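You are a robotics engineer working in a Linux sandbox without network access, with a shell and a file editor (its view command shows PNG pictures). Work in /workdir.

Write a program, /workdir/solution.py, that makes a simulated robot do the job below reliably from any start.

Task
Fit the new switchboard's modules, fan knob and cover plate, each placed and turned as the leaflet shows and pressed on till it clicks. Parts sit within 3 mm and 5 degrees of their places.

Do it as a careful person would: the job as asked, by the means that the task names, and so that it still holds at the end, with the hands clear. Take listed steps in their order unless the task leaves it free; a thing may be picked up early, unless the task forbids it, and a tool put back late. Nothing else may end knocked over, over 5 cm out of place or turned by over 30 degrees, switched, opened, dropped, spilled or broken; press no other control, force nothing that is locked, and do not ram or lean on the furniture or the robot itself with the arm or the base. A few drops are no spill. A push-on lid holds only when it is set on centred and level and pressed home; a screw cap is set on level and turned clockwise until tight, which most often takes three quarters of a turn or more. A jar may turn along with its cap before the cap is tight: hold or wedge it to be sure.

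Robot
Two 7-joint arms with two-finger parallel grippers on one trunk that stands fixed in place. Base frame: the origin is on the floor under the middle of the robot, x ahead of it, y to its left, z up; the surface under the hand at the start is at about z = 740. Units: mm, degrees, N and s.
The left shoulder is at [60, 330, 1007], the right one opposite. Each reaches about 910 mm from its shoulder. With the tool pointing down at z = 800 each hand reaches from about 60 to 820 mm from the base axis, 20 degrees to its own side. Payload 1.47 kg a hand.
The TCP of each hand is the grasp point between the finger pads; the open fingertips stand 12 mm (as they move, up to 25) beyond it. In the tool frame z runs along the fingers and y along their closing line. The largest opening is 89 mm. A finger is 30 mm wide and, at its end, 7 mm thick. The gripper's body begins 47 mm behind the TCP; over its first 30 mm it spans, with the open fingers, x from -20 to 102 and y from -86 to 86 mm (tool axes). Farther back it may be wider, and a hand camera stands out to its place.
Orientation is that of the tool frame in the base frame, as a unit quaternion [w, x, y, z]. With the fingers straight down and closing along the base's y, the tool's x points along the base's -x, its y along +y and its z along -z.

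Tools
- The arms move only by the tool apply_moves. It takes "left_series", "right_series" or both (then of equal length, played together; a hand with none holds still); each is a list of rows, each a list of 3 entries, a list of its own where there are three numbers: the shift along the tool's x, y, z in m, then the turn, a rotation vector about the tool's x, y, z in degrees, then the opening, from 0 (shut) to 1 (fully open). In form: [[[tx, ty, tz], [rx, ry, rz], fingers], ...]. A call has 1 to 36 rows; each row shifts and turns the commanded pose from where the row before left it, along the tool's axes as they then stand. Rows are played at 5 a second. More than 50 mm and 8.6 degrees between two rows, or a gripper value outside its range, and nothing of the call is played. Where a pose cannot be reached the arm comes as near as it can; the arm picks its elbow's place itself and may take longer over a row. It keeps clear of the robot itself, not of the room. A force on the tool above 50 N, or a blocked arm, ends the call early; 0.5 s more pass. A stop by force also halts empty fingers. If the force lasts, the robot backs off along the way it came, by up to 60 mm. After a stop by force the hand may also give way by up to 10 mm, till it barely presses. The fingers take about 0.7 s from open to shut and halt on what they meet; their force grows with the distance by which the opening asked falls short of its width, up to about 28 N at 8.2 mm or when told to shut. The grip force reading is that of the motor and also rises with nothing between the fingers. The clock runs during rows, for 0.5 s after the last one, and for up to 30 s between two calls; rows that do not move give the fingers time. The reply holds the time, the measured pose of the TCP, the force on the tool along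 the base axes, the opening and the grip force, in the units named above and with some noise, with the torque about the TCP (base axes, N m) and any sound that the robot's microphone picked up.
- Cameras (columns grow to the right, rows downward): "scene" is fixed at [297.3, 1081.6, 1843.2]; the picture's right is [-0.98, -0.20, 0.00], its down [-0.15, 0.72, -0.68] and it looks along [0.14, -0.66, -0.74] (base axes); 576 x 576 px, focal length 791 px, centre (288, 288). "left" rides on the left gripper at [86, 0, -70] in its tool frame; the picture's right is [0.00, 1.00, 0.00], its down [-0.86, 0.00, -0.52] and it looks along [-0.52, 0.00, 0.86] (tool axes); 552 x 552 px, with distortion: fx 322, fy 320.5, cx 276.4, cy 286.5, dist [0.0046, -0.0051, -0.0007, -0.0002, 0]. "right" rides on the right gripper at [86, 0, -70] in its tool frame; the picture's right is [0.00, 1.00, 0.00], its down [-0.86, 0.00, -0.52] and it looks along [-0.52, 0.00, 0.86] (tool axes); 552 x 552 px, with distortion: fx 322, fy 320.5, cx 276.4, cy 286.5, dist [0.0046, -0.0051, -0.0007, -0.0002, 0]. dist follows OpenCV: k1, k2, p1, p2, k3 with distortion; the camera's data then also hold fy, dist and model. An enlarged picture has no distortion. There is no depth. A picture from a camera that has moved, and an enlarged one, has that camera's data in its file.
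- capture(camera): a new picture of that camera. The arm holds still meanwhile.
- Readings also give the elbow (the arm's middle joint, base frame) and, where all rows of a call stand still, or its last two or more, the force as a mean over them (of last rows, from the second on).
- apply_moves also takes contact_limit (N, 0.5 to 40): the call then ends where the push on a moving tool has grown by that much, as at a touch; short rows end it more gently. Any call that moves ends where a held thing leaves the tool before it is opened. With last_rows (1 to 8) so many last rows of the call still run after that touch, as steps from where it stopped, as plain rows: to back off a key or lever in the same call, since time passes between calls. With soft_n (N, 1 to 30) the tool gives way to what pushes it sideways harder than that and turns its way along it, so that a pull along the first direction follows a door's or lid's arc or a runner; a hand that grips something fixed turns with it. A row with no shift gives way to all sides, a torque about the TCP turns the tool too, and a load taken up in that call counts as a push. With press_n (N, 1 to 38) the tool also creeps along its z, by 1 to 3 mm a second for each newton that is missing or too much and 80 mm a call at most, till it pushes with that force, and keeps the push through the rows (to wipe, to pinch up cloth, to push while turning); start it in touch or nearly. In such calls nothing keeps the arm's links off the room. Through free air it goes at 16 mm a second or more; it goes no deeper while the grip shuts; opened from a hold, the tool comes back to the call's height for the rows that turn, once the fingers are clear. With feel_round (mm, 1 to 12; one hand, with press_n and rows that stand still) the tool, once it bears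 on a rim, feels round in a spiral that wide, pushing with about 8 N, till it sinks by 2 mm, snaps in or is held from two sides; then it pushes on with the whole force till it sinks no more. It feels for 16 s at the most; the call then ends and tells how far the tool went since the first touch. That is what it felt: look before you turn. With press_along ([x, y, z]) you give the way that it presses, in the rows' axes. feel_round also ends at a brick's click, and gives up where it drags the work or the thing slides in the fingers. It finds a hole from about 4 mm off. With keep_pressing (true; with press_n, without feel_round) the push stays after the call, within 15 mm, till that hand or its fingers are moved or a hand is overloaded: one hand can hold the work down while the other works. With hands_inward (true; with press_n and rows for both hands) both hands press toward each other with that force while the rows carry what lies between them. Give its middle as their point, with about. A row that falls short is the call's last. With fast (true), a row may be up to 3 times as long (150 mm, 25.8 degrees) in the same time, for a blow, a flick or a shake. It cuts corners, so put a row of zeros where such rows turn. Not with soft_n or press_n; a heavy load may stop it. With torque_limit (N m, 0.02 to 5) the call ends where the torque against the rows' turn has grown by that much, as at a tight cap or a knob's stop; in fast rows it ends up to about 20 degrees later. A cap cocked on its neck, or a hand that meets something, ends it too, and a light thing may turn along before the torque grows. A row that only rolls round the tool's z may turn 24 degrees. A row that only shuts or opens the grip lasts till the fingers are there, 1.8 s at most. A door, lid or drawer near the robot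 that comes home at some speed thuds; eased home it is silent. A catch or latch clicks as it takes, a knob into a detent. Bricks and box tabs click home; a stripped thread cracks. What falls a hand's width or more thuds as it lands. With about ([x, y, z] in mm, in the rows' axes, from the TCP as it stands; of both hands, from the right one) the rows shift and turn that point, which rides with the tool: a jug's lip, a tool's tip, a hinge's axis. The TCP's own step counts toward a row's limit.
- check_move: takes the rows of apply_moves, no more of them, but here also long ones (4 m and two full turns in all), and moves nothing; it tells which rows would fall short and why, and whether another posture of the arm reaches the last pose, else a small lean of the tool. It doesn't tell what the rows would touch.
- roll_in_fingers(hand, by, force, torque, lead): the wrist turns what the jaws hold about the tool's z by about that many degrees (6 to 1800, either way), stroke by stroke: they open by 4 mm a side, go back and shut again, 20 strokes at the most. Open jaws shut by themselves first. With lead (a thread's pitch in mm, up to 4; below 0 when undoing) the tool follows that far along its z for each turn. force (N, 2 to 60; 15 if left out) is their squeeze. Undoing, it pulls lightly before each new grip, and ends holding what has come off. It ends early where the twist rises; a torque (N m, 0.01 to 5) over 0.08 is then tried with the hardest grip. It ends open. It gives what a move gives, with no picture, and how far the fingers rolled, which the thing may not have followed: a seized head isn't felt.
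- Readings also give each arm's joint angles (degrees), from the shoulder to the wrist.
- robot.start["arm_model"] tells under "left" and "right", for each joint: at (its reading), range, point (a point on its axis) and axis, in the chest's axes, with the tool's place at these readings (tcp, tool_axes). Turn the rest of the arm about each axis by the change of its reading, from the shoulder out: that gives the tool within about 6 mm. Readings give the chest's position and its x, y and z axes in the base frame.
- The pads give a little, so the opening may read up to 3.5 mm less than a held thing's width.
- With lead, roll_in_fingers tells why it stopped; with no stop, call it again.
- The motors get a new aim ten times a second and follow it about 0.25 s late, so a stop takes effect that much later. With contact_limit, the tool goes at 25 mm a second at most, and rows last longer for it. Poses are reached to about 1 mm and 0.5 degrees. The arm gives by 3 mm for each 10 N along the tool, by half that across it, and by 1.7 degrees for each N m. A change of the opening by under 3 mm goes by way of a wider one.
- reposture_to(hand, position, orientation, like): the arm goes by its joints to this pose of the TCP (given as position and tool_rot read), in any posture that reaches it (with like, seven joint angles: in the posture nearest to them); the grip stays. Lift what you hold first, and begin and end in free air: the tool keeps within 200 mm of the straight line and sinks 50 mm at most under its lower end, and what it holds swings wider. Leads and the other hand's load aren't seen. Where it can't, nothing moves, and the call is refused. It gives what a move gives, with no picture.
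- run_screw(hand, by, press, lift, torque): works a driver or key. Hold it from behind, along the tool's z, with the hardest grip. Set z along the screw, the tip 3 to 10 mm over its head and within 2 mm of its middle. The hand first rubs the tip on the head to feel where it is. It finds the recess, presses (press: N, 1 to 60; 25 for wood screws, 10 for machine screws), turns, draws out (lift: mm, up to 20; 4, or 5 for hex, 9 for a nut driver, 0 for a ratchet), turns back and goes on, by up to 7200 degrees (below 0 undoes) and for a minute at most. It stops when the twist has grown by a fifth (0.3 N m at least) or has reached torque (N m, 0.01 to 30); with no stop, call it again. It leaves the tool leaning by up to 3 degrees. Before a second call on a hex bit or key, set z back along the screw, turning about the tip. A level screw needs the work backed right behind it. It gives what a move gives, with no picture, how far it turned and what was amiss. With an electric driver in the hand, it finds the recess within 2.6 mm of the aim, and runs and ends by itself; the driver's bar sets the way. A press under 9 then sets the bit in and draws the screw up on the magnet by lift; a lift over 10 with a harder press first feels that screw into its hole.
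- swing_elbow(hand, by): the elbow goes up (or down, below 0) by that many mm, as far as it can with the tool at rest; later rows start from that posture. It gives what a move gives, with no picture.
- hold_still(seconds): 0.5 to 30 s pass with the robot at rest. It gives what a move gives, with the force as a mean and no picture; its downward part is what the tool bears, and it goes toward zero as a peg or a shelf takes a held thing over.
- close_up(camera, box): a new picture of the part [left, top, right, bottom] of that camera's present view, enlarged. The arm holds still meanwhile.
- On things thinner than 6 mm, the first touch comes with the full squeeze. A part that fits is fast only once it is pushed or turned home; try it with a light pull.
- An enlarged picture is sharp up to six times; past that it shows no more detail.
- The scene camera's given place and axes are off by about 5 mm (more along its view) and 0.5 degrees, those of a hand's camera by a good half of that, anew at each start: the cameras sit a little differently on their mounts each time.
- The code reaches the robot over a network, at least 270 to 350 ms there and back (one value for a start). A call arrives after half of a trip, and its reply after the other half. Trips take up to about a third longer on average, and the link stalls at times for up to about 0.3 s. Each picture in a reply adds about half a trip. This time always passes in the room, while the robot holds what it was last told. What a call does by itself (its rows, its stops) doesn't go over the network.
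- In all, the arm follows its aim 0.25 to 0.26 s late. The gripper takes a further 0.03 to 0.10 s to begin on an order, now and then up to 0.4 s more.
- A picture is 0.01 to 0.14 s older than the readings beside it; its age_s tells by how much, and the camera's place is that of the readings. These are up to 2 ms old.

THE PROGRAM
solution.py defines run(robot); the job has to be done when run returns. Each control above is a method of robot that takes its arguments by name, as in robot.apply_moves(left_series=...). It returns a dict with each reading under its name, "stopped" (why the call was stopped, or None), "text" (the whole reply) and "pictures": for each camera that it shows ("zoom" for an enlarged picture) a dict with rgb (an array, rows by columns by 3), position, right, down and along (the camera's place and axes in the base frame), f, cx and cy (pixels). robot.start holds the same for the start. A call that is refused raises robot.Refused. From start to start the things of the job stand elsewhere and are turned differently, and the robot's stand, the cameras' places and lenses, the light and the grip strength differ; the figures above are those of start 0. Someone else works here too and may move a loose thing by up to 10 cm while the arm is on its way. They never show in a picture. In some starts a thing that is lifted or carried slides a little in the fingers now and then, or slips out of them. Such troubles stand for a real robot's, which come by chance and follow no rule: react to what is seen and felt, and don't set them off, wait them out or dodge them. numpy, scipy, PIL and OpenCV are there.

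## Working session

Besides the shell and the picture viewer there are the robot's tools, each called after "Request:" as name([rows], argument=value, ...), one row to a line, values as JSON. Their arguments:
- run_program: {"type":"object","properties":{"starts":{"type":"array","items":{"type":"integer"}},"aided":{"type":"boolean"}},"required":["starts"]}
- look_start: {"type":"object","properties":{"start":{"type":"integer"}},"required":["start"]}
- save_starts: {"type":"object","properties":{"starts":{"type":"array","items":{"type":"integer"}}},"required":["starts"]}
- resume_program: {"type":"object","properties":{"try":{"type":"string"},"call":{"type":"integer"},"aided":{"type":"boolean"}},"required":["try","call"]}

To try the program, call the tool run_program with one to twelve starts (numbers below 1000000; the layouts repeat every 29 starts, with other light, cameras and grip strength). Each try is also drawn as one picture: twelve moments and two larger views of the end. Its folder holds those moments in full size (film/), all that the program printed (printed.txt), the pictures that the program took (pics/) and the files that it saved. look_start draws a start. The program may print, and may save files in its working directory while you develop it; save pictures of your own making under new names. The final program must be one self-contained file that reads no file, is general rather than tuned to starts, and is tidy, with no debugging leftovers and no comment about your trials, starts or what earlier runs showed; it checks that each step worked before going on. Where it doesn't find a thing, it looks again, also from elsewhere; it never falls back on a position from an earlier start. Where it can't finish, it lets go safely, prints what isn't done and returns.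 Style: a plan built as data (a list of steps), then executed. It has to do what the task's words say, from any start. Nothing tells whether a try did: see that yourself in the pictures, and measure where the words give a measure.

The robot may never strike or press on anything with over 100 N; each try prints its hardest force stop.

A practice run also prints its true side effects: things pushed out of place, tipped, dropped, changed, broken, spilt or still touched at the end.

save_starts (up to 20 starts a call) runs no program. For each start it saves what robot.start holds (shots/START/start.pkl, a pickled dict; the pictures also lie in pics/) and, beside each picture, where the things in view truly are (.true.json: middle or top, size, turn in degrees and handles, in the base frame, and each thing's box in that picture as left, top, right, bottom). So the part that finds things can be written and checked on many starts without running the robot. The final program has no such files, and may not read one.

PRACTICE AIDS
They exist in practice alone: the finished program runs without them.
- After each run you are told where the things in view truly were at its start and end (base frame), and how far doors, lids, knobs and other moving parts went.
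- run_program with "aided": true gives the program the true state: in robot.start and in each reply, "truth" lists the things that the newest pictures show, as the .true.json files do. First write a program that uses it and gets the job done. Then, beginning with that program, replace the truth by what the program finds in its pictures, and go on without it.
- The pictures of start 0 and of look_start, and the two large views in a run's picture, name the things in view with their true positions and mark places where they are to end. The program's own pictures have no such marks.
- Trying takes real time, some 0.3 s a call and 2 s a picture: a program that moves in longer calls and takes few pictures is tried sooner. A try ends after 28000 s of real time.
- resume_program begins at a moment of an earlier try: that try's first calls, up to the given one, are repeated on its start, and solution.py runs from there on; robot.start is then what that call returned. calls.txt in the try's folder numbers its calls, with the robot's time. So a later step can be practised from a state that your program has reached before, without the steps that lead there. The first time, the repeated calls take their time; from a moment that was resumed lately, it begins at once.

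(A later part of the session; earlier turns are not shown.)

```bash
cd /workdir && cat src/d_hand.py src/e_bench.py
```

```text
# ---------------------------------------------------------------- a hand
# An aim is (x, y, z, heading, lean): the camera's side of the hand faces the heading, and the fingers
# lean toward it about their closing line.

FULL_OPENING, ARM_LENGTH, WRIST_BACK, WRIST_ASIDE = 88.7, 648.8, 247.0, 76.0
PALM = block(64, 124, -70, -46)
EASY_POSTURE = [0, -30, 0, 135, 0, 60, 0]


def tool_pose(aim):
    return pose(aim[:3], aim[3], -aim[4], 180)


def raised(aim, by):
    return np.array(aim, float) + (0, 0, by, 0, 0)


def fingertip(gap):
    """How far the fingertips stand beyond the TCP; they swing on links 55 mm long."""
    return math.sqrt(55 ** 2 - (35.5 - (FULL_OPENING - gap) / 2) ** 2) - 29.85


def finger_solids(gap):
    tip = fingertip(gap)
    return [block(31, thickness, tip - start - 30, tip - start, "dark", y=side * (gap + thickness) / 2)
            for side in (-1, 1) for start, thickness in ((0, 8), (22, 18), (50, 42))]


def between(start, end, step, turn):
    """The aims on the straight way from start to end, without start."""
    change = np.asarray(end, float) - start
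    count = max(1, math.ceil(np.linalg.norm(change[:3]) / step), math.ceil(np.linalg.norm(change[3:]) / turn))
    return [start + change * (n + 1) / count for n in range(count)]


class Hand:
    def __init__(self, robot, side, heard):
        """heard counts the sounds."""
        self.robot, self.side, self.heard, self.reply = robot, side, heard, robot.start
        model = robot.start["arm_model"][side]
        self.shoulder = np.add(model["point"][0], robot.start["chest position"])
        self.opening = min(self.gap, FULL_OPENING)
        self.mount, self.tint, self.camera_shifts = np.zeros(6), None, []
        self.commanded, self.parked = self.measured, False
        wound = -model["at"][6] * np.dot(model["axis"][6], np.array(model["tool_axes"])[2])
        self.aim = self.aim_of(self.commanded, self.bearing(self.commanded[:3, 3]) + wound)

    @property
    def gap(self):
        return self.reply[self.side + "_finger_gap"]

    @property
    def measured(self):
        w, x, y, z = self.reply[self.side + "_tool_rot"]
        matrix = pose(self.reply[self.side + "_position"])
        matrix[:3, :3] = Rotation.from_quat([x, y, z, w]).as_matrix()
        return matrix

    @property
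    def strain(self):
        """How far the joints that roll stand from where the arm moves most freely."""
        return abs(np.subtract(self.reply[self.side + "_joint angles"], EASY_POSTURE)[[0, 2, 4]]).max()

    @staticmethod
    def aim_of(matrix, near_heading):
        heading = math.degrees(math.atan2(matrix[0, 1], -matrix[1, 1]))
        lean = math.degrees(math.atan2(matrix[2, 0], -matrix[2, 2]))
        return np.r_[matrix[:3, 3], near_heading + wrap(heading - near_heading), lean]

    def bearing(self, point):
        return math.degrees(math.atan2(point[1] - self.shoulder[1], point[0] - self.shoulder[0]))

    def twist(self, aim):
        """How far the wrist is turned from the middle of its range."""
        return wrap(aim[3] - self.bearing(carry(tool_pose(aim), (0, 0, -WRIST_BACK))))

    def unwound(self, aim):
        """The same aim, with its heading counted the way that the wrist can turn."""
        aim = np.array(aim, float)
        aim[3] = self.bearing(carry(tool_pose(aim), (0, 0, -WRIST_BACK))) + self.twist(aim)
        return aim

    def spare_reach(self, aim):
        x, y, z = carry(inverse(tool_pose(aim)), self.shoulder)
        return ARM_LENGTH - math.hypot(z + WRIST_BACK, math.hypot(x, y) - WRIST_ASIDE)

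    def comfortable(self, aim, spare):
        """Is the aim well within the arm's reach, not too close in, and away from the wrist's stop?"""
        wrist = carry(tool_pose(aim), (0, 0, -WRIST_BACK))
        return self.spare_reach(aim) > spare and wrist[0] > 230 and abs(self.twist(aim)) < 150

    def rows(self, aims, sharpest=8.5):
        """What a row cannot turn is left for the next one."""
        rows, last = [], self.commanded
        for aim in aims:
            change = inverse(last) @ tool_pose(aim)
            turn = Rotation.from_matrix(change[:3, :3]).as_rotvec(degrees=True)
            turn *= sharpest / max(np.linalg.norm(turn), sharpest)
            last = last @ nudge(np.r_[change[:3, 3], turn])
            rows.append([(change[:3, 3] / 1000).tolist(), turn.tolist(), float(self.opening / FULL_OPENING)])
        return rows

    def can_follow(self, waypoints):
        """Asks the robot whether the arm gets through these aims."""
        aims = []
        for waypoint in waypoints:
            aims += between(aims[-1] if aims else self.aim, waypoint, 1000, 45)
        try:
            reply = self.listen(self.robot.check_move(**{self.side + "_series": self.rows(aims[:36], sharpest=180)}))
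        except self.robot.Refused:
            return False
        return "would fall short" not in reply["text"]

    def listen(self, reply):
        self.heard.update(re.findall("snap|pop", " ".join(re.findall("^heard.*", reply["text"], re.MULTILINE))))
        return reply

    def play(self, rows, **options):
        self.reply = self.listen(self.robot.apply_moves(**{self.side + "_series": rows}, **options))

    def move(self, *waypoints, step=44.0, touch=None):
        """Goes through the aims; with touch, only until it pushes with that force. True if it got there."""
        aims = []
        for waypoint in waypoints:
            aims += between(aims[-1] if aims else self.aim, waypoint, step, 6.8)
        for first in range(0, len(aims), 36):
            some = aims[first:first + 36]
            self.play(self.rows(some), **({"contact_limit": touch} if touch else {}))
            off, turned = apart(tool_pose(some[-1]), self.measured)
            if self.reply["stopped"] or off > 10 or turned > 3:
                self.take_stock()
                return False
            # Rows are relative, so their errors add up: the next move makes up for half of what is missed.
            self.aim, self.commanded = some[-1], halfway(tool_pose(some[-1]), self.measured)
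        return True

    def feel_round(self, width, force):
        """Bears down on what the fingertips touch, and rubs it round till it sinks."""
        down = self.commanded[:3, :3].T @ (0, 0, -1)
        self.play(self.rows([self.aim] * 3), press_n=force, press_along=down.tolist(), feel_round=width)
        self.take_stock()

    def settle(self):
        """Makes up for what the hand has missed its aim by, sideways."""
        for _ in range(2):
            if np.linalg.norm(self.measured[:2, 3] - self.aim[:2]) > 1.1:
                self.move(self.aim)

    def take_stock(self):
        """The hand's aim is where it stands."""
        self.commanded = self.measured
        self.aim = self.unwound(self.aim_of(self.commanded, 0))

    def unwind(self):
        with contextlib.suppress(self.robot.Refused):
            self.reply = self.listen(self.robot.reposture_to(
                hand=self.side, position=self.reply[self.side + "_position"],
                orientation=self.reply[self.side + "_tool_rot"], like=EASY_POSTURE))
            self.take_stock()

    def holds(self, width):
        return -4.5 < self.gap - width < 2

    def open_to(self, opening):
        self.opening = min(opening, FULL_OPENING)
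        self.play([[[0, 0, 0], [0, 0, 0], float(self.opening / FULL_OPENING)]])

    def picture(self, data):
        camera = pose(data["position"])
        camera[:3, :3] = Rotation.from_matrix(np.column_stack([data["right"], data["down"], data["along"]])).as_matrix()
        hand_pose = camera @ inverse(CAMERA_ON_TOOL)
        # The camera's place is finer than the TCP's reading, but is given with an offset of its own.
        if len(self.camera_shifts) < 6:
            self.camera_shifts.append(hand_pose[:3, 3] - self.measured[:3, 3])
        hand_pose[:3, 3] -= np.mean(self.camera_shifts, axis=0)
        tint = white_in(data["rgb"]) if self.tint is None else self.tint
        return Picture(data, hand_pose, self.mount, tint, placed(finger_solids(self.gap) + [PALM], hand_pose))

    def look(self):
        return self.picture(self.listen(self.robot.capture(camera=self.side))["pictures"][self.side])

    def view_from(self, matrix):
        """The camera's pose, with the tool at this pose."""
        return matrix @ CAMERA_ON_TOOL @ nudge(self.mount)

    def pixel_of(self, point, matrix):
        x, y, z = carry(inverse(self.view_from(matrix)), point)
        lens, z = self.robot.start["pictures"][self.side], max(z, 5)
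        return np.array([lens["cx"] + lens["f"] * x / z, lens["cy"] + lens["f"] * y / z]), lens["f"] / z

    def look_at(self, point, radius):
        """An enlarged picture of what lies within radius of a point."""
        size = self.robot.start["pictures"][self.side]["rgb"].shape[0]
        pixel, scale = self.pixel_of(point, self.measured)
        half = float(np.clip(radius * scale, size / 12, size / 2 - 1))
        u, v = np.clip(pixel, half, size - half).tolist()
        reply = self.listen(self.robot.close_up(camera=self.side, box=[u - half, v - half, u + half, v + half]))
        return self.picture(reply["pictures"]["zoom"])


# ---------------------------------------------------------------- what stands where, and ways round it

TABLE_HEIGHT = 740.0
MAP_CENTRE, MAP_CELLS, MAP_CELL = np.array([300.0, 0, 0]), 190, 4
HAND_BODY = [block(46, 96, -77, -43), block(80, 124, -200, -68), block(72, 64, -125, -52, x=76), block(124, 124, -320, -200)]


def skin(solid, step):
    """Points all over a block."""
    low, high = solid.corners.min(axis=0), solid.corners.max(axis=0)
    ticks = [np.linspace(a, b, math.ceil((b - a) / step) + 1) for a, b in zip(low, high)]
    grid = np.array(list(itertools.product(*ticks)))
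    return grid[(np.isclose(grid, low) | np.isclose(grid, high)).any(axis=1)]


@functools.lru_cache(maxsize=None)
def hand_points(gap):
    fingers = finger_solids(gap)
    return np.concatenate([skin(solid, step) for solid, step in zip(fingers + HAND_BODY, (5, 10, 15) * 2 + (20, 20, 20, 40))])


def clearance(aim, points, obstacles):
    points = carry(tool_pose(aim), points)
    return min(solid.distances(points).min() for solid in obstacles)


@dataclass(eq=False)
class Thing:
    kind: str
    pose: np.ndarray
    astray: bool = False   # it is tipped over or lies on the box, and has to be stood on the table first

    @property
    def middle(self):
        return carry(self.pose, (0, 0, KINDS[self.kind].waist))


class Bench:
    """What is known of the table and the things on it."""

    def __init__(self):
        self.table, self.box, self.leaflet = TABLE_HEIGHT, None, None
        self.things, self.trays, self.done = [], [], []
        self.wood, self.blue = np.zeros((2, 2 * MAP_CELLS + 1, 2 * MAP_CELLS + 1), np.uint8)
        self.edge = None

    def missing(self):
        """The kinds of which fewer are known than are still to be fitted."""
        return list(self.wanted() - Counter(thing.kind for thing in self.things))

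    def wanted(self):
        return Counter(step.kind for step in PLAN if step not in self.done)

    def add(self, thing):
        self.things = [other for other in self.things if np.linalg.norm(other.middle - thing.middle) > 15] + [thing]

    def seats(self, step):
        return [self.box @ pose(step.place, turn) for turn in KINDS[step.kind].turns]

    def in_mouth(self, step):
        """The thing that sits in this step's place and has only to be pressed, or None."""
        for thing, seat in itertools.product(self.things, self.seats(step)):
            centred = (abs(carry(inverse(seat), thing.pose[:3, 3])) < (3.5, 3.5, 18)).all()
            square = apart(seat, thing.pose)[1] < 6 or (step.kind == "knob" and thing.pose[2, 2] > 0.99)
            if thing.kind == step.kind and centred and square and not thing.astray:
                return thing
        return None

    def map_ground(self, picture):
        """Notes where the picture shows the bare table and the blue trays."""
        ground = picture.from_above(picture.ground, MAP_CENTRE + (0, 0, self.table), MAP_CELLS, MAP_CELL)[0]
        for layer, seen in ((self.wood, ground[..., 0]), (self.blue, ground[..., 1])):
            layer |= cv2.morphologyEx((seen > 0.7).astype(np.uint8), cv2.MORPH_OPEN, np.ones((5, 5), np.uint8))
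        patches = [patch for patch in patches_of(self.wood) if cv2.contourArea(patch) > 20000]
        self.edge = cv2.convexHull(np.concatenate(patches)) if patches else None
        closed = cv2.morphologyEx(self.blue * self.top(inset=0), cv2.MORPH_CLOSE, np.ones((9, 9), np.uint8))
        self.trays = [cv2.convexHull(patch) for patch in patches_of(closed) if cv2.contourArea(patch) > 8000]

    def top(self, inset):
        """The cells of the map that lie this far within the table's edge."""
        cells = np.zeros_like(self.wood)
        if self.edge is not None:
            cv2.fillConvexPoly(cells, np.int32((self.edge - MAP_CENTRE[:2]) / MAP_CELL + MAP_CELLS), 1)
        return cv2.erode(cells, np.ones((2 * round(inset / MAP_CELL) + 1,) * 2, np.uint8))

    def over_table(self, point):
        return self.edge is None or depth_in(self.edge, point) > 5

    def on_box(self, point):
        return self.box is not None and (abs(carry(inverse(self.box), point)[:2]) < (112, 73)).all()

    def floor(self, point):
        """The height at which a part would stand at this point."""
        if self.on_box(point):
            return self.box[2, 3]
        return self.table + TRAY_FLOOR * any(depth_in(tray, point) > 0 for tray in self.trays)

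    def standing(self, without=None):
        """What stands on the table, without one loose thing or fitted part."""
        solids = [] if self.leaflet is None else [LEAFLET.moved(self.leaflet @ pose((0, -12, 0)))]
        if self.box is not None:
            solids += placed([BOX_ARROW] + box_shape([step for step in self.done if step is not without]), self.box)
        for thing in self.things:
            if thing is not without:
                solids += placed(KINDS[thing.kind].bulk, thing.pose)
        return [solid for solid in solids if not solid.flat]

    def obstacles(self, without=None):
        solids = [block(4000, 4000, 0, self.table)] + self.standing(without)
        if self.box is not None:
            solids.append(BOX_BASE.moved(self.box))
        for middle, (width, length), yaw in map(cv2.minAreaRect, self.trays):
            rims = [block(7, length, 0, TRAY_RIM, x=side * (width / 2 - 3)) for side in (-1, 1)]
            rims += [block(width, 7, 0, TRAY_RIM, y=side * (length / 2 - 3)) for side in (-1, 1)]
            solids += placed([block(width, length, 0, TRAY_FLOOR)] + rims, pose((*middle, self.table), yaw))
        return solids

    def free_spots(self, without):
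        """Level places with room round them, on the table and in the trays."""
        level = [solid for solid in self.obstacles(without) if solid.corners[:, 2].max() > self.table + TRAY_FLOOR + 1]
        seen = cv2.erode((self.wood | self.blue) * self.top(inset=20), np.ones((9, 9), np.uint8))
        points = level_grid(MAP_CENTRE + (0, 0, self.table + 8), MAP_CELLS, MAP_CELL)[::7, ::7][seen[::7, ::7] > 0]
        room = np.min([solid.distances(points) for solid in level + self.shadows(without)], axis=0)
        return [np.r_[point[:2], self.floor(point)] for point in points[room > 42]]

    def shadows(self, without):
        """The room under things that overhang the table."""
        solids = [solid for thing in self.things if thing is not without for solid in placed(KINDS[thing.kind].bulk, thing.pose)]
        return [Solid(solid.corners[:, :2], 0, solid.corners[:, 2].max(), None) for solid in solids]


def depth_in(outline, point):
    return cv2.pointPolygonTest(outline, (float(point[0]), float(point[1])), True)


def patches_of(layer):
    """The outlines of a map's patches, in mm."""
    outlines = cv2.findContours(layer, cv2.RETR_EXTERNAL, cv2.CHAIN_APPROX_SIMPLE)[0]
    return [np.float32((outline[:, 0] - MAP_CELLS) * MAP_CELL + MAP_CENTRE[:2]) for outline in outlines]
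```

```bash
cd /workdir && cat src/f_finding.py src/g_planning.py
```

```text
# ---------------------------------------------------------------- finding things in pictures

PLATE_COLOUR = np.array([0.93, 0.99, 1.02])
# The ways in which a part can lie, as pitch and roll.
UPRIGHT, ON_A_SIDE, FACE_DOWN = [(0, 0)], [(86, 0), (-86, 0), (0, 83), (0, -83)], [(180, 0)]
ANY_WAY = UPRIGHT + ON_A_SIDE + FACE_DOWN


def spot_box(picture, done, near, within, yaws):
    """Roughly where the box is, or None."""
    guesses = [(None, [BOX_BASE] + box_shape(done), pose(near, yaw)) for yaw in yaws]
    _, share, _, at = match([picture], guesses, near, within, radius=200, cell=4, rim=0)[0]
    return at if share > 0.3 else None


def fit_box(picture, done, at, slack, turns=(0,), depth=1.5, hidden_by=()):
    """The box's exact pose, from a guess that may be off by slack.

    Its long edges and its rows of holes also match fairly well further along, so those places are compared too.
    """
    def fitted(guess, ranges, grain):
        guess = scan(picture, shape, guess, ranges, grain, spacing=4, hidden_by=hidden_by)
        return refine([picture], shape, guess, (4, 4, depth, 0.25 * depth, 0.25 * depth, 2), (2.5, 1.5, 0.8), spacing=2.5, hidden_by=hidden_by)

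    shape, fits = box_shape(done), []
    for turn in turns:
        first = fitted(at @ pose(yaw=turn), [span(slack, 2), span(slack, 2), span(depth - 1.5, 6), [0], [0], span(0.6 * slack, 1.5)], 2)
        fits += [first] + [fitted(levelled(first.pose) @ pose((shift, 0, 0)), [span(12, 1), span(1, 1)] + [[0]] * 4, 1) for shift in span(4 * PITCH, PITCH)]
    return max(fits, key=lambda fit: fit.evidence)


def levelled(matrix):
    return pose(matrix[:3, 3], yaw_of(matrix))


def calibrate(hand, views):
    """Finds the camera's errors from pictures of the box, each with the pose at which it shows it."""
    def misses(values):
        found = [values[:3] / 3, values[3:6] / 0.4]
        for picture, seen in views:
            camera = picture.hand_pose @ CAMERA_ON_TOOL @ nudge(values[:6])
            error = inverse(pose(values[6:9], values[9])) @ camera @ inverse(picture.pose) @ seen
            found += [error[:3, 3] / 0.4, Rotation.from_matrix(error[:3, :3]).as_rotvec(degrees=True) / 0.2]
        return np.concatenate(found)

    seen = views[0][1]
    values = least_squares(misses, np.r_[hand.mount, seen[:3, 3], yaw_of(seen)], loss="soft_l1", f_scale=2).x
    colours = []
    for picture, seen in views:
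        pixels = picture.project(carry(seen, [(x, y, 0) for x in span(60, 5) for y in (-5, 0, 5)]))
        columns, rows = pixels[picture.shows(pixels)].astype(int).T
        colours += list(picture.data["rgb"][rows, columns])
    hand.mount, hand.tint = values[:6], np.median(colours, axis=0) / PLATE_COLOUR
    return pose(values[6:9], values[9])


def find_leaflet(picture, table):
    """The middle of the leaflet's lower edge, or None."""
    shape = [block(490, 70, 0, 0.1, "wood"), leaflet_part(155, "nothing"), leaflet_part(30, "light")]
    at = pose((850, 50, table), -90)
    for within, turn, step in ((260, 50, 5), (40, 6, 2)):
        guesses = [(None, shape, at @ pose(yaw=yaw)) for yaw in span(turn, step)]
        _, share, _, at = match([picture], guesses, at[:3, 3], within, radius=270, cell=5, rim=0)[0]
    fit = refine([picture], [LEAFLET], at, (15, 8, 0.1, 0.1, 0.1, 3), (14, 8, 4, 2), spacing=6)
    return fit.pose if share > 0.25 and fit.support > 0.6 else None


def on_the_level(kind, turned):
    """The pose of a part that is turned like this, touches the level and has its middle over the origin."""
    corners = carry(turned, corners_of(KINDS[kind].bulk))
    middle = (corners.min(axis=0) + corners.max(axis=0)) / 2
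    return pose((-middle[0], -middle[1], -corners[:, 2].min())) @ turned


def resting_poses(kind, tilts, rocked=0.0):
    """A part's poses for these pitches and rolls; or rocked onto its edges, by this share of what would topple it."""
    for pitch, roll in tilts:
        rest = on_the_level(kind, pose(pitch=pitch, roll=roll))
        corners = carry(rest, corners_of(KINDS[kind].bulk))
        for way in range(0, 360, 90) if rocked else (0,):
            toppling = math.atan2((corners[corners[:, 2] < 3] @ heading_vector(way)).max(), corners[:, 2].max() / 2)
            yield on_the_level(kind, nudge(np.r_[0, 0, 0, rocked * math.degrees(toppling) * heading_vector(way + 90)]) @ rest)


def along_pointer(picture, at):
    """The knob's pose, turned to where its white pointer is seen."""
    grid = level_grid((0, 0, KINDS["knob"].top), 70, 0.2)
    tone = cv2.remap(picture.tones[0], np.float32(picture.project(carry(at, grid)) - 0.5), None, cv2.INTER_LINEAR)
    light = cv2.morphologyEx(tone, cv2.MORPH_TOPHAT, np.ones((19, 19), np.uint8)) * (np.hypot(grid[..., 0], grid[..., 1]) < 11.2)
    count, labels = cv2.connectedComponents(np.uint8(light > 0.5 * np.percentile(light, 99)))
    points = grid[labels == max(range(1, count), key=lambda label: light[labels == label].sum(), default=0)][:, :2]
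    line = np.linalg.svd(points - points.mean(axis=0), full_matrices=False)[2][0]
    x, y = line * np.sign(line @ points.mean(axis=0))
    return at @ pose(yaw=math.degrees(math.atan2(-x, y)))


def judge(pictures, kind, at, freedom, hidden_by=()):
    """Fits a guess to the edges. Returns its worth, its share of the best match of colours, and the fit."""
    shape, pivot = KINDS[kind].shape, pose(carry(at, (0, 0, KINDS[kind].waist)))
    pointer_shows = kind == "knob" and at[2, 2] > 0.9
    if pointer_shows:
        at = along_pointer(pictures[0], refine(pictures, KNOB, at, freedom, (3, 2), pivot).pose)
    fit = refine(pictures, shape, at, freedom, (3, 2, 1.2, 0.7), pivot, 1.2, hidden_by)
    if pointer_shows:
        fit.pose = along_pointer(pictures[0], fit.pose)
    area, share = match(pictures, [(kind, shape, fit.pose)], pivot[:3, 3], 0, radius=44, cell=0.8)[0][:2]
    marks = np.mean([marks_seen(picture, shape, fit.pose) for picture in pictures])
    return fit.evidence + area / 8 + 80 * marks, share, fit


def likeliest(pictures, kinds, tilts, spots, within, count):
    """The kinds and poses near these spots that match the pictures' colours best and differ from each other."""
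    rests = [(kind, rest) for kind in kinds for rest in resting_poses(kind, tilts)]
    matches, chosen = [], []
    for spot in spots:
        guesses = [(kind, KINDS[kind].shape, pose(spot, yaw) @ rest) for kind, rest in rests for yaw in range(0, 360, 15)]
        matches += match(pictures, guesses, spot + (0, 0, 20), within, radius=44, cell=1.5 if len(spots) == 1 else 2.5)
    for _, _, kind, at in sorted(matches, key=lambda entry: -entry[0]):
        if len(chosen) < count and not any(kind == rival and np.less(apart(at, other), (12, 40)).all() for rival, other in chosen):
            chosen.append((kind, at))
    return chosen


def identify(picture, spot, within):
    """The part that stands upright near a spot on the table, or None."""
    judged = [(*judge([picture], kind, at, (3, 3, 1.5, 0.05, 0.05, 6)), kind)
              for kind, at in likeliest([picture], PARTS, UPRIGHT, [spot], within, 14)]
    worth, share, fit, kind = max(judged, key=lambda entry: entry[0])
    return Thing(kind, fit.pose) if fit.support > 0.6 and (share > 0.25 or worth > 250 or fit.support > 0.9) else None


def examine(pictures, guesses):
    """The part that pictures from several sides show near one of the guesses (kind, pose), or None."""
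    judged, nearby = [], [span(6, 1.5), span(6, 1.5), [0], [0], [0], span(8, 4)]
    for _ in range(3):
        for kind, at in guesses:
            pivot = pose(carry(at, (0, 0, KINDS[kind].waist)))
            for start in (at, scan(pictures[0], KINDS[kind].shape, at, nearby, 1.5, pivot)):
                judged.append((*judge(pictures, kind, start, (3, 3, 2, 5, 5, 6)), kind))
        worth, share, fit, kind = max(judged, key=lambda entry: entry[0])
        if fit.support > 0.7 or share < 0.25:
            break
        # It may lean on something, or have sunk into a hole.
        pivot = pose(carry(fit.pose, (0, 0, 15)), yaw_of(fit.pose))
        guesses = [(kind, pivot @ pose((0, 0, -sunk), 0, pitch, roll) @ inverse(pivot) @ fit.pose)
                   for sunk in (0, 8) for pitch, roll in ((0, 0), (20, 0), (-20, 0), (0, 20), (0, -20))]
    return Thing(kind, fit.pose, astray=True) if worth > 60 and share > 0.2 and fit.support > 0.4 else None


def unexplained(picture, bench):
    """The picture with the box's grey plate for its ground, and without what the box accounts for."""
    pixels = picture.project(carry(bench.box, [(x, y, 0) for x in span(100, 5) for y in (-64, 0, 64)]))
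    columns, rows = np.clip(pixels, 0, picture.size - 1).astype(int).T
    shade = np.log((picture.tones[0] + 8) / (np.median(picture.tones[0][rows, columns]) + 8))
    neutral, other = picture.looks[..., :2].sum(axis=2), copy.copy(picture)
    other.looks = np.float32(np.dstack([neutral * ramp(shade, 0.15, 0.35), neutral * ramp(-shade, 0.15, 0.3), picture.looks[..., 2:]]))
    expected = np.zeros_like(other.looks)
    for solid in placed(box_shape(bench.done)[2:], bench.box):
        cv2.fillConvexPoly(expected, np.int32(picture.hull(solid.corners)[1]), GAINS[solid.paint][:4])
    other.clear = picture.clear * ((other.looks * expected).sum(axis=2) < 0.4)
    return other


def find_on_box(pictures, kind, bench):
    """A part that lies loose on the box's plate or on the fitted parts, or None."""
    tiles = [(x, y, z) for x in (-84, -28, 28, 84) for y in (-50, 0, 50) for z in (0, 10) if z == 0 or (abs(x) < 50 and bench.done)]
    changes = [unexplained(picture, bench) for picture in pictures]
    return examine(pictures, likeliest(changes, [kind], ANY_WAY, carry(bench.box, tiles), 30, 16))


def find_in_mouth(pictures, step, bench):
    """The step's part, if it sits squarely in its place; else None."""
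    shape, seat = KINDS[step.kind].shape[step.place[2] < 0:], bench.seats(step)[0]
    fits = [refine(pictures, KNOB if step.kind == "knob" else shape, seat @ pose((0, 0, height)), (1, 1, 3, 1, 1, 1.5), (2, 1.2, 0.7))
            for height in range(0, KINDS[step.kind].let_go[1] + 1, 4)]
    fit = max(fits, key=lambda fit: fit.support)
    at = along_pointer(pictures[0], fit.pose) if step.kind == "knob" else fit.pose
    marks = np.mean([marks_seen(picture, shape, at) for picture in pictures])
    needed = 0.3 if step.kind == "knob" else 0.55   # the knob is as grey as the plate behind it
    return Thing(step.kind, at) if fit.support > needed and marks > -0.2 else None


def spot_cover(picture, near, within):
    """Roughly where the cover is, or None."""
    guesses = [(None, KINDS["cover"].shape, pose(near, yaw)) for yaw in range(0, 180, 5)]
    _, share, _, at = match([picture], guesses, near + (0, 0, 8), within, radius=150, cell=4, rim=12)[0]
    return at if share > 0.25 else None


def fit_cover(picture, at):
    shape = KINDS["cover"].shape
    at = scan(picture, shape, at, [span(8, 2), span(8, 2), [-10, -5, 0, 5], [0], [0], span(4.5, 1.5)], 2, spacing=4)
    fit = refine([picture], shape, at, (4, 4, 5, 3, 3, 2), (4, 3, 2, 1.2, 0.8), spacing=3)
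    return Thing("cover", fit.pose) if fit.support > 0.6 else None


def still_there(picture, thing):
    """False if the picture shows the thing's place without it."""
    if not picture.shows(picture.project(corners_of(placed(KINDS[thing.kind].bulk, thing.pose))), 5).all():
        return True
    radius, cell = (150, 4) if thing.kind == "cover" else (44, 1.5)
    return match([picture], [(None, KINDS[thing.kind].shape, thing.pose)], thing.middle, 4, radius, cell)[0][1] > 0.15


def odd_spot(picture, bench, passed_over):
    """A place on the table where the picture shows something small that is not known yet, or None."""
    unknown = copy.copy(picture)
    unknown.clear = picture.clear.copy()
    unknown.blank_out(bench.standing(), margin=3)
    centre = MAP_CENTRE + (0, 0, bench.table)
    grid = level_grid(centre, MAP_CELLS, MAP_CELL)
    stuff = unknown.from_above(picture.looks, centre, MAP_CELLS, MAP_CELL)[0][..., :3].sum(axis=2) * bench.top(inset=8)
    peaks = cv2.GaussianBlur(stuff, (0, 0), 9 / MAP_CELL) - cv2.GaussianBlur(stuff, (0, 0), 45 / MAP_CELL)
    for spot in passed_over:
        peaks[np.linalg.norm(grid - picture.onto_plane(spot + (0, 0, 20), bench.table), axis=2) < 32] = 0
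    if peaks.max() < 0.2:
        return None
    peak = grid[np.unravel_index(peaks.argmax(), peaks.shape)]
    weights = stuff * (np.linalg.norm(grid - peak, axis=2) < 30)
    spot = picture.onto_plane((grid * weights[..., None]).sum(axis=(0, 1)) / weights.sum(), bench.table + 20)
    return np.r_[spot[:2], bench.floor(spot)]


# ---------------------------------------------------------------- planning moves

HOVER, SPARE_OPENING, RELEASE = 42.0, 15.0, 6.0
# How far below a thing's waist the fingertips go (the deeper, the more it may slide), and how they lean.
DEPTHS, LEANS = (8, 4), (0, -12, 12, 24, 35, 45)
TIPPING_DEPTHS, TIPPING_LEANS = (8, 4, 1), (-30, -24, -12, 0, 15, 30, 45, 52, 57, 62)
LEAN_RANGE = (-36, 66)
SLANT = 0.42   # the steepest slope of a line along which level fingers can still close
# How a part is set down, best first: how it is to lie, how far it is still rocked onto an edge, and how high it is let go.
SET_DOWNS = [(UPRIGHT, 0, 0), (UPRIGHT, 0.3, 0), (UPRIGHT, 0.6, 2), (ON_A_SIDE, 0, 0), (ON_A_SIDE, 0.6, 3), (FACE_DOWN, 0, 0)]


def route(hand, start, end, points, obstacles, allowed=lambda aim: True):
    """Waypoints from start to end that keep these points of the tool clear, or None."""
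    def lifted(aim, level):
        higher = (raised(aim, by) for by in np.linspace(max(level - aim[2], 0), 0, 5))
        return next(aim for aim in higher if hand.spare_reach(aim) > spare)

    margin = min(12, clearance(start, points, obstacles) - 1, clearance(end, points, obstacles) - 1)
    spare = min(8, hand.spare_reach(start) - 1, hand.spare_reach(end) - 1)
    for lift, hub_reach in itertools.product((0, 30, 60, 110, 180, 260), (None, 620, 540, 460)):
        level = min(start[2], end[2]) + lift
        waypoints = [lifted(start, level), lifted(end, level), end]
        if hub_reach:
            hub = hand.shoulder + hub_reach * heading_vector(hand.bearing((start + end) / 2))
            hub[0], hub[2] = max(hub[0], 420), (max(start[2], level) + max(end[2], level)) / 2
            waypoints[1:1] = [np.r_[hub, aim[3:]] for aim in (start, end)]
        aims = [aim for a, b in zip([start] + waypoints, waypoints) for aim in between(a, b, 20, 10)]
        if (all(hand.spare_reach(aim) > spare and allowed(aim) for aim in aims)
                and all(clearance(aim, points, obstacles) > margin for aim in aims)):
            return [b for a, b in zip([start] + waypoints, waypoints) if not np.allclose(a, b)] or [end]
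    return None


def aim_with(point_of_tool, point, heading, lean):
    """The aim that brings a point of the tool to a point in the room."""
    return np.r_[point - carry(tool_pose((0, 0, 0, heading, lean)), point_of_tool), heading, lean]


def viewpoints(hand, point, distance, obstacles, swings=(0, -30, 30, -60, 60), leans=(20, 35, 50)):
    """Aims from which the hand's camera sees a point past the fingers, the most direct ones first."""
    sight = CAMERA_ON_TOOL[:3, 3] + distance * np.array([-math.sin(math.radians(20)), 0, math.cos(math.radians(20))])
    for lean, swing in itertools.product(leans, swings):
        aim = hand.unwound(aim_with(sight, point, hand.bearing(point) + swing, lean))
        if hand.comfortable(aim, 25) and clearance(aim, hand_points(FULL_OPENING), obstacles) > 20:
            yield aim


def stretch(hand, aim):
    """How awkward it is for the arm to come down to an aim; infinite if it cannot."""
    if not (hand.comfortable(aim, 8) and hand.comfortable(raised(aim, HOVER), 8) and LEAN_RANGE[0] < aim[4] < LEAN_RANGE[1]):
        return math.inf
    return abs(aim[4]) / 15 + max(0, 35 - hand.spare_reach(aim)) / 15 + max(0, abs(hand.twist(aim)) - 100) / 25


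def crowding(aim, gap, obstacles):
    room = clearance(aim, hand_points(round(gap)), obstacles)
    return 4 / room if room > 1.4 else math.inf


@dataclass
class Grip:
    hand: Hand
    kind: str
    width: float
    held: np.ndarray   # the thing's pose in the tool's frame

    def aim_for(self, at):
        """The aim at which the thing has this pose."""
        return self.hand.unwound(Hand.aim_of(at @ inverse(self.held), 0))

    def suits(self, rest):
        """Can the hand set the thing on the level like this, with its closing line level and its fingers clear?"""
        aim = self.aim_for(rest)
        return (abs((rest @ inverse(self.held))[2, 1]) < SLANT and LEAN_RANGE[0] < aim[4] < LEAN_RANGE[1]
                and carry(tool_pose(aim), hand_points(round(self.width + RELEASE)))[:, 2].min() > 2)

    def points(self):
        load = np.concatenate([skin(solid, 12) for solid in KINDS[self.kind].bulk])
        return np.concatenate([hand_points(round(self.width)), carry(self.held, load)])


def pinches(thing):
    """(point, line, width) for the places where fingers can close on a thing. One that lies face down is taken by its foot."""
    kind, face_down = KINDS[thing.kind], thing.pose[2, 2] < -0.5
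    point = carry(thing.pose, (0, 0, 4.5)) if face_down else thing.middle
    for angle in range(0, 360, 15 if thing.kind == "knob" else 90):
        width = np.ptp(kind.bulk[0].corners @ heading_vector(angle)) if face_down else kind.widths[angle // 90 % 2]
        yield point, thing.pose[:3, :3] @ heading_vector(angle), width
    height = corners_of(kind.bulk)[:, 2].max()
    for side in (-1, 1):
        yield carry(thing.pose, (0, 0, height / 2)) + (0, 0, 4), side * thing.pose[:3, 2], height


def grips(hands, thing, obstacles):
    """The ways to take a thing as it lies, each with its cost."""
    for point, line, width in pinches(thing):
        if width is None or abs(line[2]) > SLANT:
            continue
        for lean, depth in itertools.product(*((TIPPING_LEANS, TIPPING_DEPTHS) if thing.astray else (LEANS, DEPTHS))):
            pad = (-0.2 * np.clip(lean, -45, 45), 0, fingertip(width) - depth)
            aim = aim_with(pad, point, math.degrees(math.atan2(line[0], -line[1])), lean)
            costs = [stretch(hand, aim) + (max(DEPTHS) - depth) / 4 + 10 * abs(line[2]) for hand in hands]
            crowded = crowding(aim, width + SPARE_OPENING, obstacles) if min(costs) < math.inf else math.inf
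            for hand, cost in zip(hands, costs):
                if cost + crowded < math.inf:
                    yield cost + crowded, Grip(hand, thing.kind, width, inverse(tool_pose(aim)) @ thing.pose)


def release_height(grip, seat, obstacles):
    """How far above its seat a part is when the fingers can go no lower; None if that is too high."""
    aim, (least, most) = grip.aim_for(seat), KINDS[grip.kind].let_go
    points = hand_points(round(grip.width + RELEASE))
    return next((height for height in range(least, most + 1) if clearance(raised(aim, height), points, obstacles) > 1.2), None)


def seating_cost(grip, seat, obstacles):
    cost = stretch(grip.hand, grip.aim_for(seat))
    height = release_height(grip, seat, obstacles) if cost < math.inf else None
    return math.inf if height is None else cost + 0.15 * (height - KINDS[grip.kind].let_go[0])


def ways_to_seat(hands, thing, step, bench):
    """(cost, grip, seat) for each way to carry a thing straight to its seat."""
    obstacles, others = bench.obstacles(), bench.obstacles(without=thing)
    ways = [(cost + seating_cost(grip, seat, others) + 0.5 * grip.hand.parked, grip, seat)
            for cost, grip in grips(hands, thing, obstacles) for seat in bench.seats(step)]
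    return [way for way in ways if way[0] < math.inf]


def ways_to_set_down(options, thing, bench, lie, onward):
    """(grip, pose) for setting a thing on a free spot, best first; onward(pose) is the cost of going on from there."""
    others, ways = bench.obstacles(without=thing), []
    spots = sorted(bench.free_spots(without=thing), key=lambda spot: np.linalg.norm(spot - bench.box[:3, 3] + (150, 0, 0)))
    tilts, rocked, height = lie
    for rest in (pose((0, 0, height)) @ rest for rest in resting_poses(thing.kind, tilts, rocked)):
        suited = [(cost, grip) for cost, grip in options if grip.suits(rest)][:8]
        for spot, yaw in itertools.product(spots[:60], range(0, 360, 30)) if suited else ():
            at, way = pose(spot, yaw) @ rest, np.linalg.norm(spot - thing.middle)
            further = min(onward(at), 15) + way / 400 + 3 * (way < 80)
            ways += [(cost + stretch(grip.hand, grip.aim_for(at)) + further, grip, at) for cost, grip in suited]
    for _, grip, at in sorted((way for way in ways if way[0] < math.inf), key=lambda way: way[0]):
        load = corners_of(placed(KINDS[thing.kind].bulk, pose((0, 0, 4)) @ at))
        if (crowding(grip.aim_for(at), grip.width + RELEASE, others) < 2
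                and min(solid.distances(load).min() for solid in others) > 2):
            yield grip, at


def onward_cost(hands, thing, step, bench):
    """A function that tells the cost of carrying a thing to its seat from a pose on the table."""
    others = bench.obstacles(without=thing)
    options = [(cost + seating_cost(grip, seat, others), grip) for seat in bench.seats(step)
               for cost, grip in grips(hands, Thing(thing.kind, seat @ pose((0, 0, 25))), others)]
    options = sorted(options, key=lambda option: option[0])[:6]
    return lambda at: min([cost + stretch(grip.hand, grip.aim_for(at)) for cost, grip in options], default=math.inf)


def righting_cost(hands, at):
    """How awkward it is to take a tipped part in such a way that it can be stood up."""
    facing = math.degrees(math.atan2(at[1, 2], at[0, 2]))
    return min(stretch(hand, np.r_[at[:3, 3], facing, -24]) for hand in hands)


def ways_to_carry(hands, things, step, bench):
    """(thing, grip, pose, whether that is its seat): straight to the seat, else to a spot from which it is easier.

    The last resort is to move what stands close to the things out of the way.
    """
    ways = [(cost, thing, grip, seat) for thing in things if not thing.astray
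            for cost, grip, seat in ways_to_seat(hands, thing, step, bench)]
    for _, thing, grip, seat in sorted(ways, key=lambda way: way[0])[:16]:
        yield thing, grip, seat, True
    gaps = {other: min(np.linalg.norm(other.middle - thing.middle) for thing in things) for other in bench.things}
    for thing in sorted((other for other in gaps if gaps[other] < 75), key=lambda other: (gaps[other], other.astray)):
        options = sorted(grips(hands, thing, bench.obstacles()), key=lambda option: option[0])
        onward = onward_cost(hands, thing, step, bench) if thing in things else lambda at: 0
        for lie in SET_DOWNS if thing.astray else SET_DOWNS[:1]:
            cost = onward if lie[0] is UPRIGHT else functools.partial(righting_cost, hands)
            for grip, at in itertools.islice(ways_to_set_down(options, thing, bench, lie, cost), 30):
                yield thing, grip, at, False


def ways_to_press(hands, step, bench, obstacles):
    """(cost, hand, aim, opening) for the ways to set the fingertips on a seated part."""
    opening = 0 if step.kind != "regulator" else 31 if step in bench.done else 17   # astride its knob or its shaft
    top = carry(bench.box, np.add(step.place, (0, 0, KINDS[step.kind].top)))
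    ways = []
    for hand, swing, lean in itertools.product(hands, range(0, 360, 15), (0, 15, 25, 35, 45)):
        aim = hand.unwound(aim_with((-14 if lean else 0, 0, fingertip(opening)), top, yaw_of(bench.box) + swing, lean))
        cost = stretch(hand, aim) + abs(aim[3] - hand.aim[3]) / 90 + np.linalg.norm(aim[:3] - hand.aim[:3]) / 100
        if cost < math.inf:
            ways.append((cost + crowding(raised(aim, 0.7), opening, obstacles), hand, aim, opening))
    return sorted((way for way in ways if way[0] < math.inf), key=lambda way: way[0])
```

```bash
cd /workdir && sed -n 1,260p src/h_job.py
```

```text
# ---------------------------------------------------------------- the job

# From where the table is looked over: the hand, and the point at which it looks.
SURVEY = [("left", (720, 50)), ("left", (640, 420)), ("right", (740, -300)), ("right", (560, -60)),
          ("right", (540, -400)), ("left", (520, 150)), ("left", (760, 250)), ("right", (780, -80))]
# Where a part's mouth is felt for: along the hand's heading, and along its closing line.
SEARCH = [(0.3, 0), (1.5, 0), (-0.9, 0), (0.3, 1.2), (0.3, -1.2), (2.7, 0), (-2.1, 0)]
SEATED = 5.0   # a part that has clicked is never felt higher above its seat than this
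ATTEMPTS = 18


class Job:
    def __init__(self, robot):
        self.robot, self.bench, self.sounds = robot, Bench(), Counter()
        self.hands = {side: Hand(robot, side, self.sounds) for side in ("left", "right")}
        self.tried, self.doubts = [], []
        self.grip = self.load = None

    # ---- going about

    def make_room_for(self, hand):
        for other in self.hands.values():
            if other is not hand:
                self.park(other)

    def travel(self, hand, aim):
        """Brings a hand to an aim, with the other one out of its way. False if there is no way."""
        self.make_room_for(hand)
        hand.parked = False
        return self.go(hand, aim)

    def go(self, hand, aim):
        loaded = self.grip is not None and self.grip.hand is hand
        points = self.grip.points() if loaded else hand_points(round(max(hand.gap, hand.opening)))
        for _ in range(3):
            waypoints = route(hand, hand.aim, aim, points, self.bench.obstacles(without=self.load),
                              self.bench.over_table if loaded else lambda aim: True)
            if waypoints is None or not hand.can_follow(waypoints):
                return False
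            if hand.move(*waypoints, step=26 if loaded else 44):
                return True
            if hand.reply["stopped"]:
                if loaded:
                    self.check_load()
                self.rise(hand, 30)
                raise Trouble(f"the {hand.side} hand was stopped on its way: {hand.reply['stopped']}")
        return False

    def park(self, hand):
        """Takes a hand out of the way, and its arm back to an easy posture."""
        places = [(x, hand.shoulder[1] * aside, z, 0, 15) for x, aside, z in ((380, 1.4, 1020), (440, 1.2, 1060), (480, 1.4, 980))]
        for _ in range(2):
            if hand.parked:
                return
            hand.parked = any(self.go(hand, hand.unwound(place)) for place in places)
            if not hand.parked:
                self.rise(hand, 150)
            if hand.strain > 35 and hand.aim[2] > self.bench.table + 180:
                hand.unwind()
        if not hand.parked:
            raise Trouble(f"the {hand.side} hand finds no way aside")

    def stand_back(self, strain=0):
        """Parks the hands whose arms are strained by at least this much."""
        for hand in self.hands.values():
            if hand.strain >= strain:
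                with contextlib.suppress(Trouble, self.robot.Refused):
                    self.park(hand)

    def rise(self, hand, by):
        """Straight up, as far as the arm reaches."""
        heights = [height for height in np.linspace(by, 0, 6)[:-1] if hand.spare_reach(raised(hand.aim, height)) > 2]
        if heights:
            hand.move(raised(hand.aim, heights[0]))

    def view(self, hand, point, distance):
        if self.grip is None:
            hand.opening = FULL_OPENING
        return any(self.travel(hand, aim) for aim in viewpoints(hand, point, distance, self.bench.obstacles(without=self.load)))

    def views_of(self, hand, point, radius):
        """Enlarged pictures of a point, from directions as different as they can be."""
        hand.opening = FULL_OPENING
        options, taken = list(viewpoints(hand, point, 230, self.bench.obstacles(), range(-75, 76, 25), (5, 20, 35, 50))), []
        while options:
            novelty = [min([apart(tool_pose(aim), other)[1] for other in taken] or [abs(hand.twist(aim))]) for aim in options]
            if self.travel(hand, options.pop(int(np.argmax(novelty)))):
                taken.append(hand.measured)
                yield hand.look_at(point, radius)

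    def pictures_of(self, point, radius):
        """Three pictures of a point from different sides, without the known loose things."""
        self.stand_back(strain=85)
        views = (self.views_of(hand, point, radius) for hand in self.nearest_hands(point))
        pictures = list(itertools.islice(itertools.chain.from_iterable(views), 3))
        for picture, thing in itertools.product(pictures, self.bench.things):
            picture.blank_out(placed(KINDS[thing.kind].bulk, thing.pose), margin=0)
        return pictures

    def nearest_hands(self, point):
        return sorted(self.hands.values(), key=lambda hand: np.linalg.norm(hand.shoulder - point))

    # ---- looking

    def get_ready(self):
        """Finds the box and the leaflet, calibrates both cameras on the box, and finds the parts."""
        bench = self.bench
        for side, point in SURVEY:
            hand = self.hands[side]
            if (bench.box is None or bench.leaflet is None) and self.view(hand, np.r_[point, bench.table], 420):
                picture = hand.look()
                if bench.leaflet is None:
                    bench.leaflet = find_leaflet(picture, bench.table)
                if bench.box is None:
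                    self.find_box(hand, picture, np.r_[620, 60, bench.table + BOX_HEIGHT], 300, range(0, 180, 8))
        if bench.box is None:
            raise Trouble("the box is nowhere to be seen")
        self.find_box_again(self.hands["left"])   # only a view of the whole box tells which side is its TOP
        for hand in self.hands.values():
            self.calibrate(hand)
        self.survey(SURVEY[:3], lambda: False)
        self.survey(SURVEY[3:], lambda: not bench.missing())
        self.look_closer(bench.box[:3, 3])

    def find_box(self, hand, picture, near, within, yaws):
        bench = self.bench
        guess = spot_box(picture, bench.done, near, within, yaws)
        if guess is not None:
            fit = fit_box(hand.look_at(guess[:3, 3], 150), bench.done, guess, 10, (0, 180), 8, self.load_solids(picture))
            if fit.support > 0.6:
                bench.box = levelled(fit.pose)
                return True
        return False

    def find_box_again(self, hand):
        near = self.bench.box[:3, 3]
        for offset in ((0, 0, 0), (-80, 60, 0), (40, -80, 0)):
            if self.view(hand, near + offset, 340) and self.find_box(hand, hand.look(), near, 140, yaw_of(self.bench.box) + span(48, 8)):
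                return
        if self.grip is not None:   # the load may hide it
            self.free_hand()
            self.find_box_again(hand)
        raise Trouble("the box is not where it was")

    def check_box(self, hand):
        """Takes the box's exact pose from where the hand is. False if the box or the hand has gone elsewhere."""
        picture, before = hand.look(), self.bench.box
        fit = fit_box(picture, self.bench.done, before, 6, hidden_by=self.load_solids(picture))
        if fit.support < 0.65 or apart(fit.pose, before)[0] > 8:
            self.find_box_again(hand)
            return False
        self.bench.box = levelled(fit.pose)
        return True

    def load_solids(self, picture):
        return [] if self.grip is None else placed(KINDS[self.grip.kind].bulk, picture.hand_pose @ self.grip.held)

    def calibrate(self, hand):
        bench = self.bench
        for _ in range(3):
            views = []
            for picture in itertools.islice(self.views_of(hand, bench.box[:3, 3], 115), 4):
                fit = fit_box(picture, bench.done, bench.box, 8, depth=8)
                if fit.support < 0.8:
                    break
                views.append((picture, fit.pose))
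            if len(views) >= 3:
                bench.box = calibrate(hand, views)
                if hand is self.hands["left"]:
                    bench.table = bench.box[2, 3] - BOX_HEIGHT
                return
            self.find_box_again(hand)
        raise Trouble(f"the {hand.side} camera could not be calibrated")

    def survey(self, views, enough):
        for side, point in views:
            if enough():
                return
            if self.view(self.hands[side], np.r_[point, self.bench.table], 420):
                self.look_over(self.hands[side])

    def look_over(self, hand):
        """Brings what is known of the loose things in view up to date."""
        bench, picture = self.bench, hand.look()
        bench.map_ground(picture)
        bench.things = [thing for thing in bench.things if still_there(picture, thing)]
        for height in (bench.table + TRAY_RIM, bench.box[2, 3] + 10):
            if "cover" in bench.missing():
                guess = spot_cover(picture, picture.onto_plane(carry(picture.pose, (0, -20, 100)), height), 320)
                cover = None if guess is None else fit_cover(hand.look_at(guess[:3, 3], 160), guess)
                bench.things += [cover] if cover else []
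        passed_over = []
        while len(passed_over) < 16 and (spot := odd_spot(picture, bench, passed_over)) is not None:
            passed_over.append(spot)
            thing = identify(hand.look_at(spot + (0, 0, 20), 62), spot, 18)
            if thing:
                bench.add(thing)
            else:
                self.doubts.append(spot)

    def look_closer(self, near):
        """Looks from several sides for missing parts: where something unknown was seen, and then on the box."""
        bench, spots, self.doubts = self.bench, sorted(self.doubts, key=lambda spot: np.linalg.norm(spot - near)), []
        while spots and (kinds := [kind for kind in bench.missing() if kind in PARTS]):
            spot = spots[0]
            spots = [other for other in spots if np.linalg.norm(other - spot) > 15]
            pictures = self.pictures_of(spot + (0, 0, 15), 75)
            if pictures and (thing := examine(pictures, likeliest(pictures, kinds, ANY_WAY, [spot], 22, 16))):
                bench.add(thing)
        step = PLAN[len(bench.done)]
        if step.kind in bench.missing() and (pictures := self.pictures_of(bench.box[:3, 3], 130)):
            thing = find_in_mouth(pictures, step, bench) or (step.kind in PARTS and find_on_box(pictures, step.kind, bench))
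            if thing:
                bench.add(thing)

    def look_for(self, thing):
        """Looks round the place where a thing went missing."""
        bench = self.bench
        bench.things = [other for other in bench.things if other is not thing]
        for hand in self.nearest_hands(thing.middle):
            if bench.on_box(thing.middle) and thing.kind != "cover" and self.view(hand, bench.box[:3, 3], 340):
                self.check_box(hand)
            if self.view(hand, np.r_[thing.middle[:2], bench.table], 380):
                self.look_over(hand)
                break
        self.look_closer(thing.middle)

    def things_for(self, step):
        """The loose things that may be this step's part. One that lies on the box is in the way, and goes first."""
        def found():
            return [thing for thing in bench.things if thing.kind == step.kind]

        bench = self.bench
        for _ in range(2):
            if not found():
                surplus = Counter(thing.kind for thing in bench.things) - bench.wanted()
                bench.things = [thing for thing in bench.things if thing.kind not in surplus]
                self.survey(SURVEY, lambda: not bench.missing())
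                self.look_closer(bench.box[:3, 3])
        if not found():
            raise Failure(f"no {step.kind} is to be seen")
        return [thing for thing in found() if bench.on_box(thing.middle)] or found()

    # ---- handling

    def choose(self, step, things):
        """A thing, a grip on it, the pose to bring it to, and whether that is its seat; untried grips first."""
        self.stand_back(strain=85)
        for again in (False, True):
            for thing, grip, at, is_seat in ways_to_carry(list(self.hands.values()), things, step, self.bench):
                pick = grip.aim_for(thing.pose)
                if any(np.allclose(pick, aim, atol=6) for aim in self.tried) == again and self.practicable(thing, grip, at, is_seat):
                    self.tried.append(pick)
                    return thing, grip, at, is_seat
        self.look_for(things[0])
        raise Trouble(f"there is no way to carry the {step.kind}")

    def practicable(self, thing, grip, at, is_seat):
        """Has the arm a way to the thing, and on with it?"""
        hand, bench, pick, place = grip.hand, self.bench, grip.aim_for(thing.pose), grip.aim_for(at)
```

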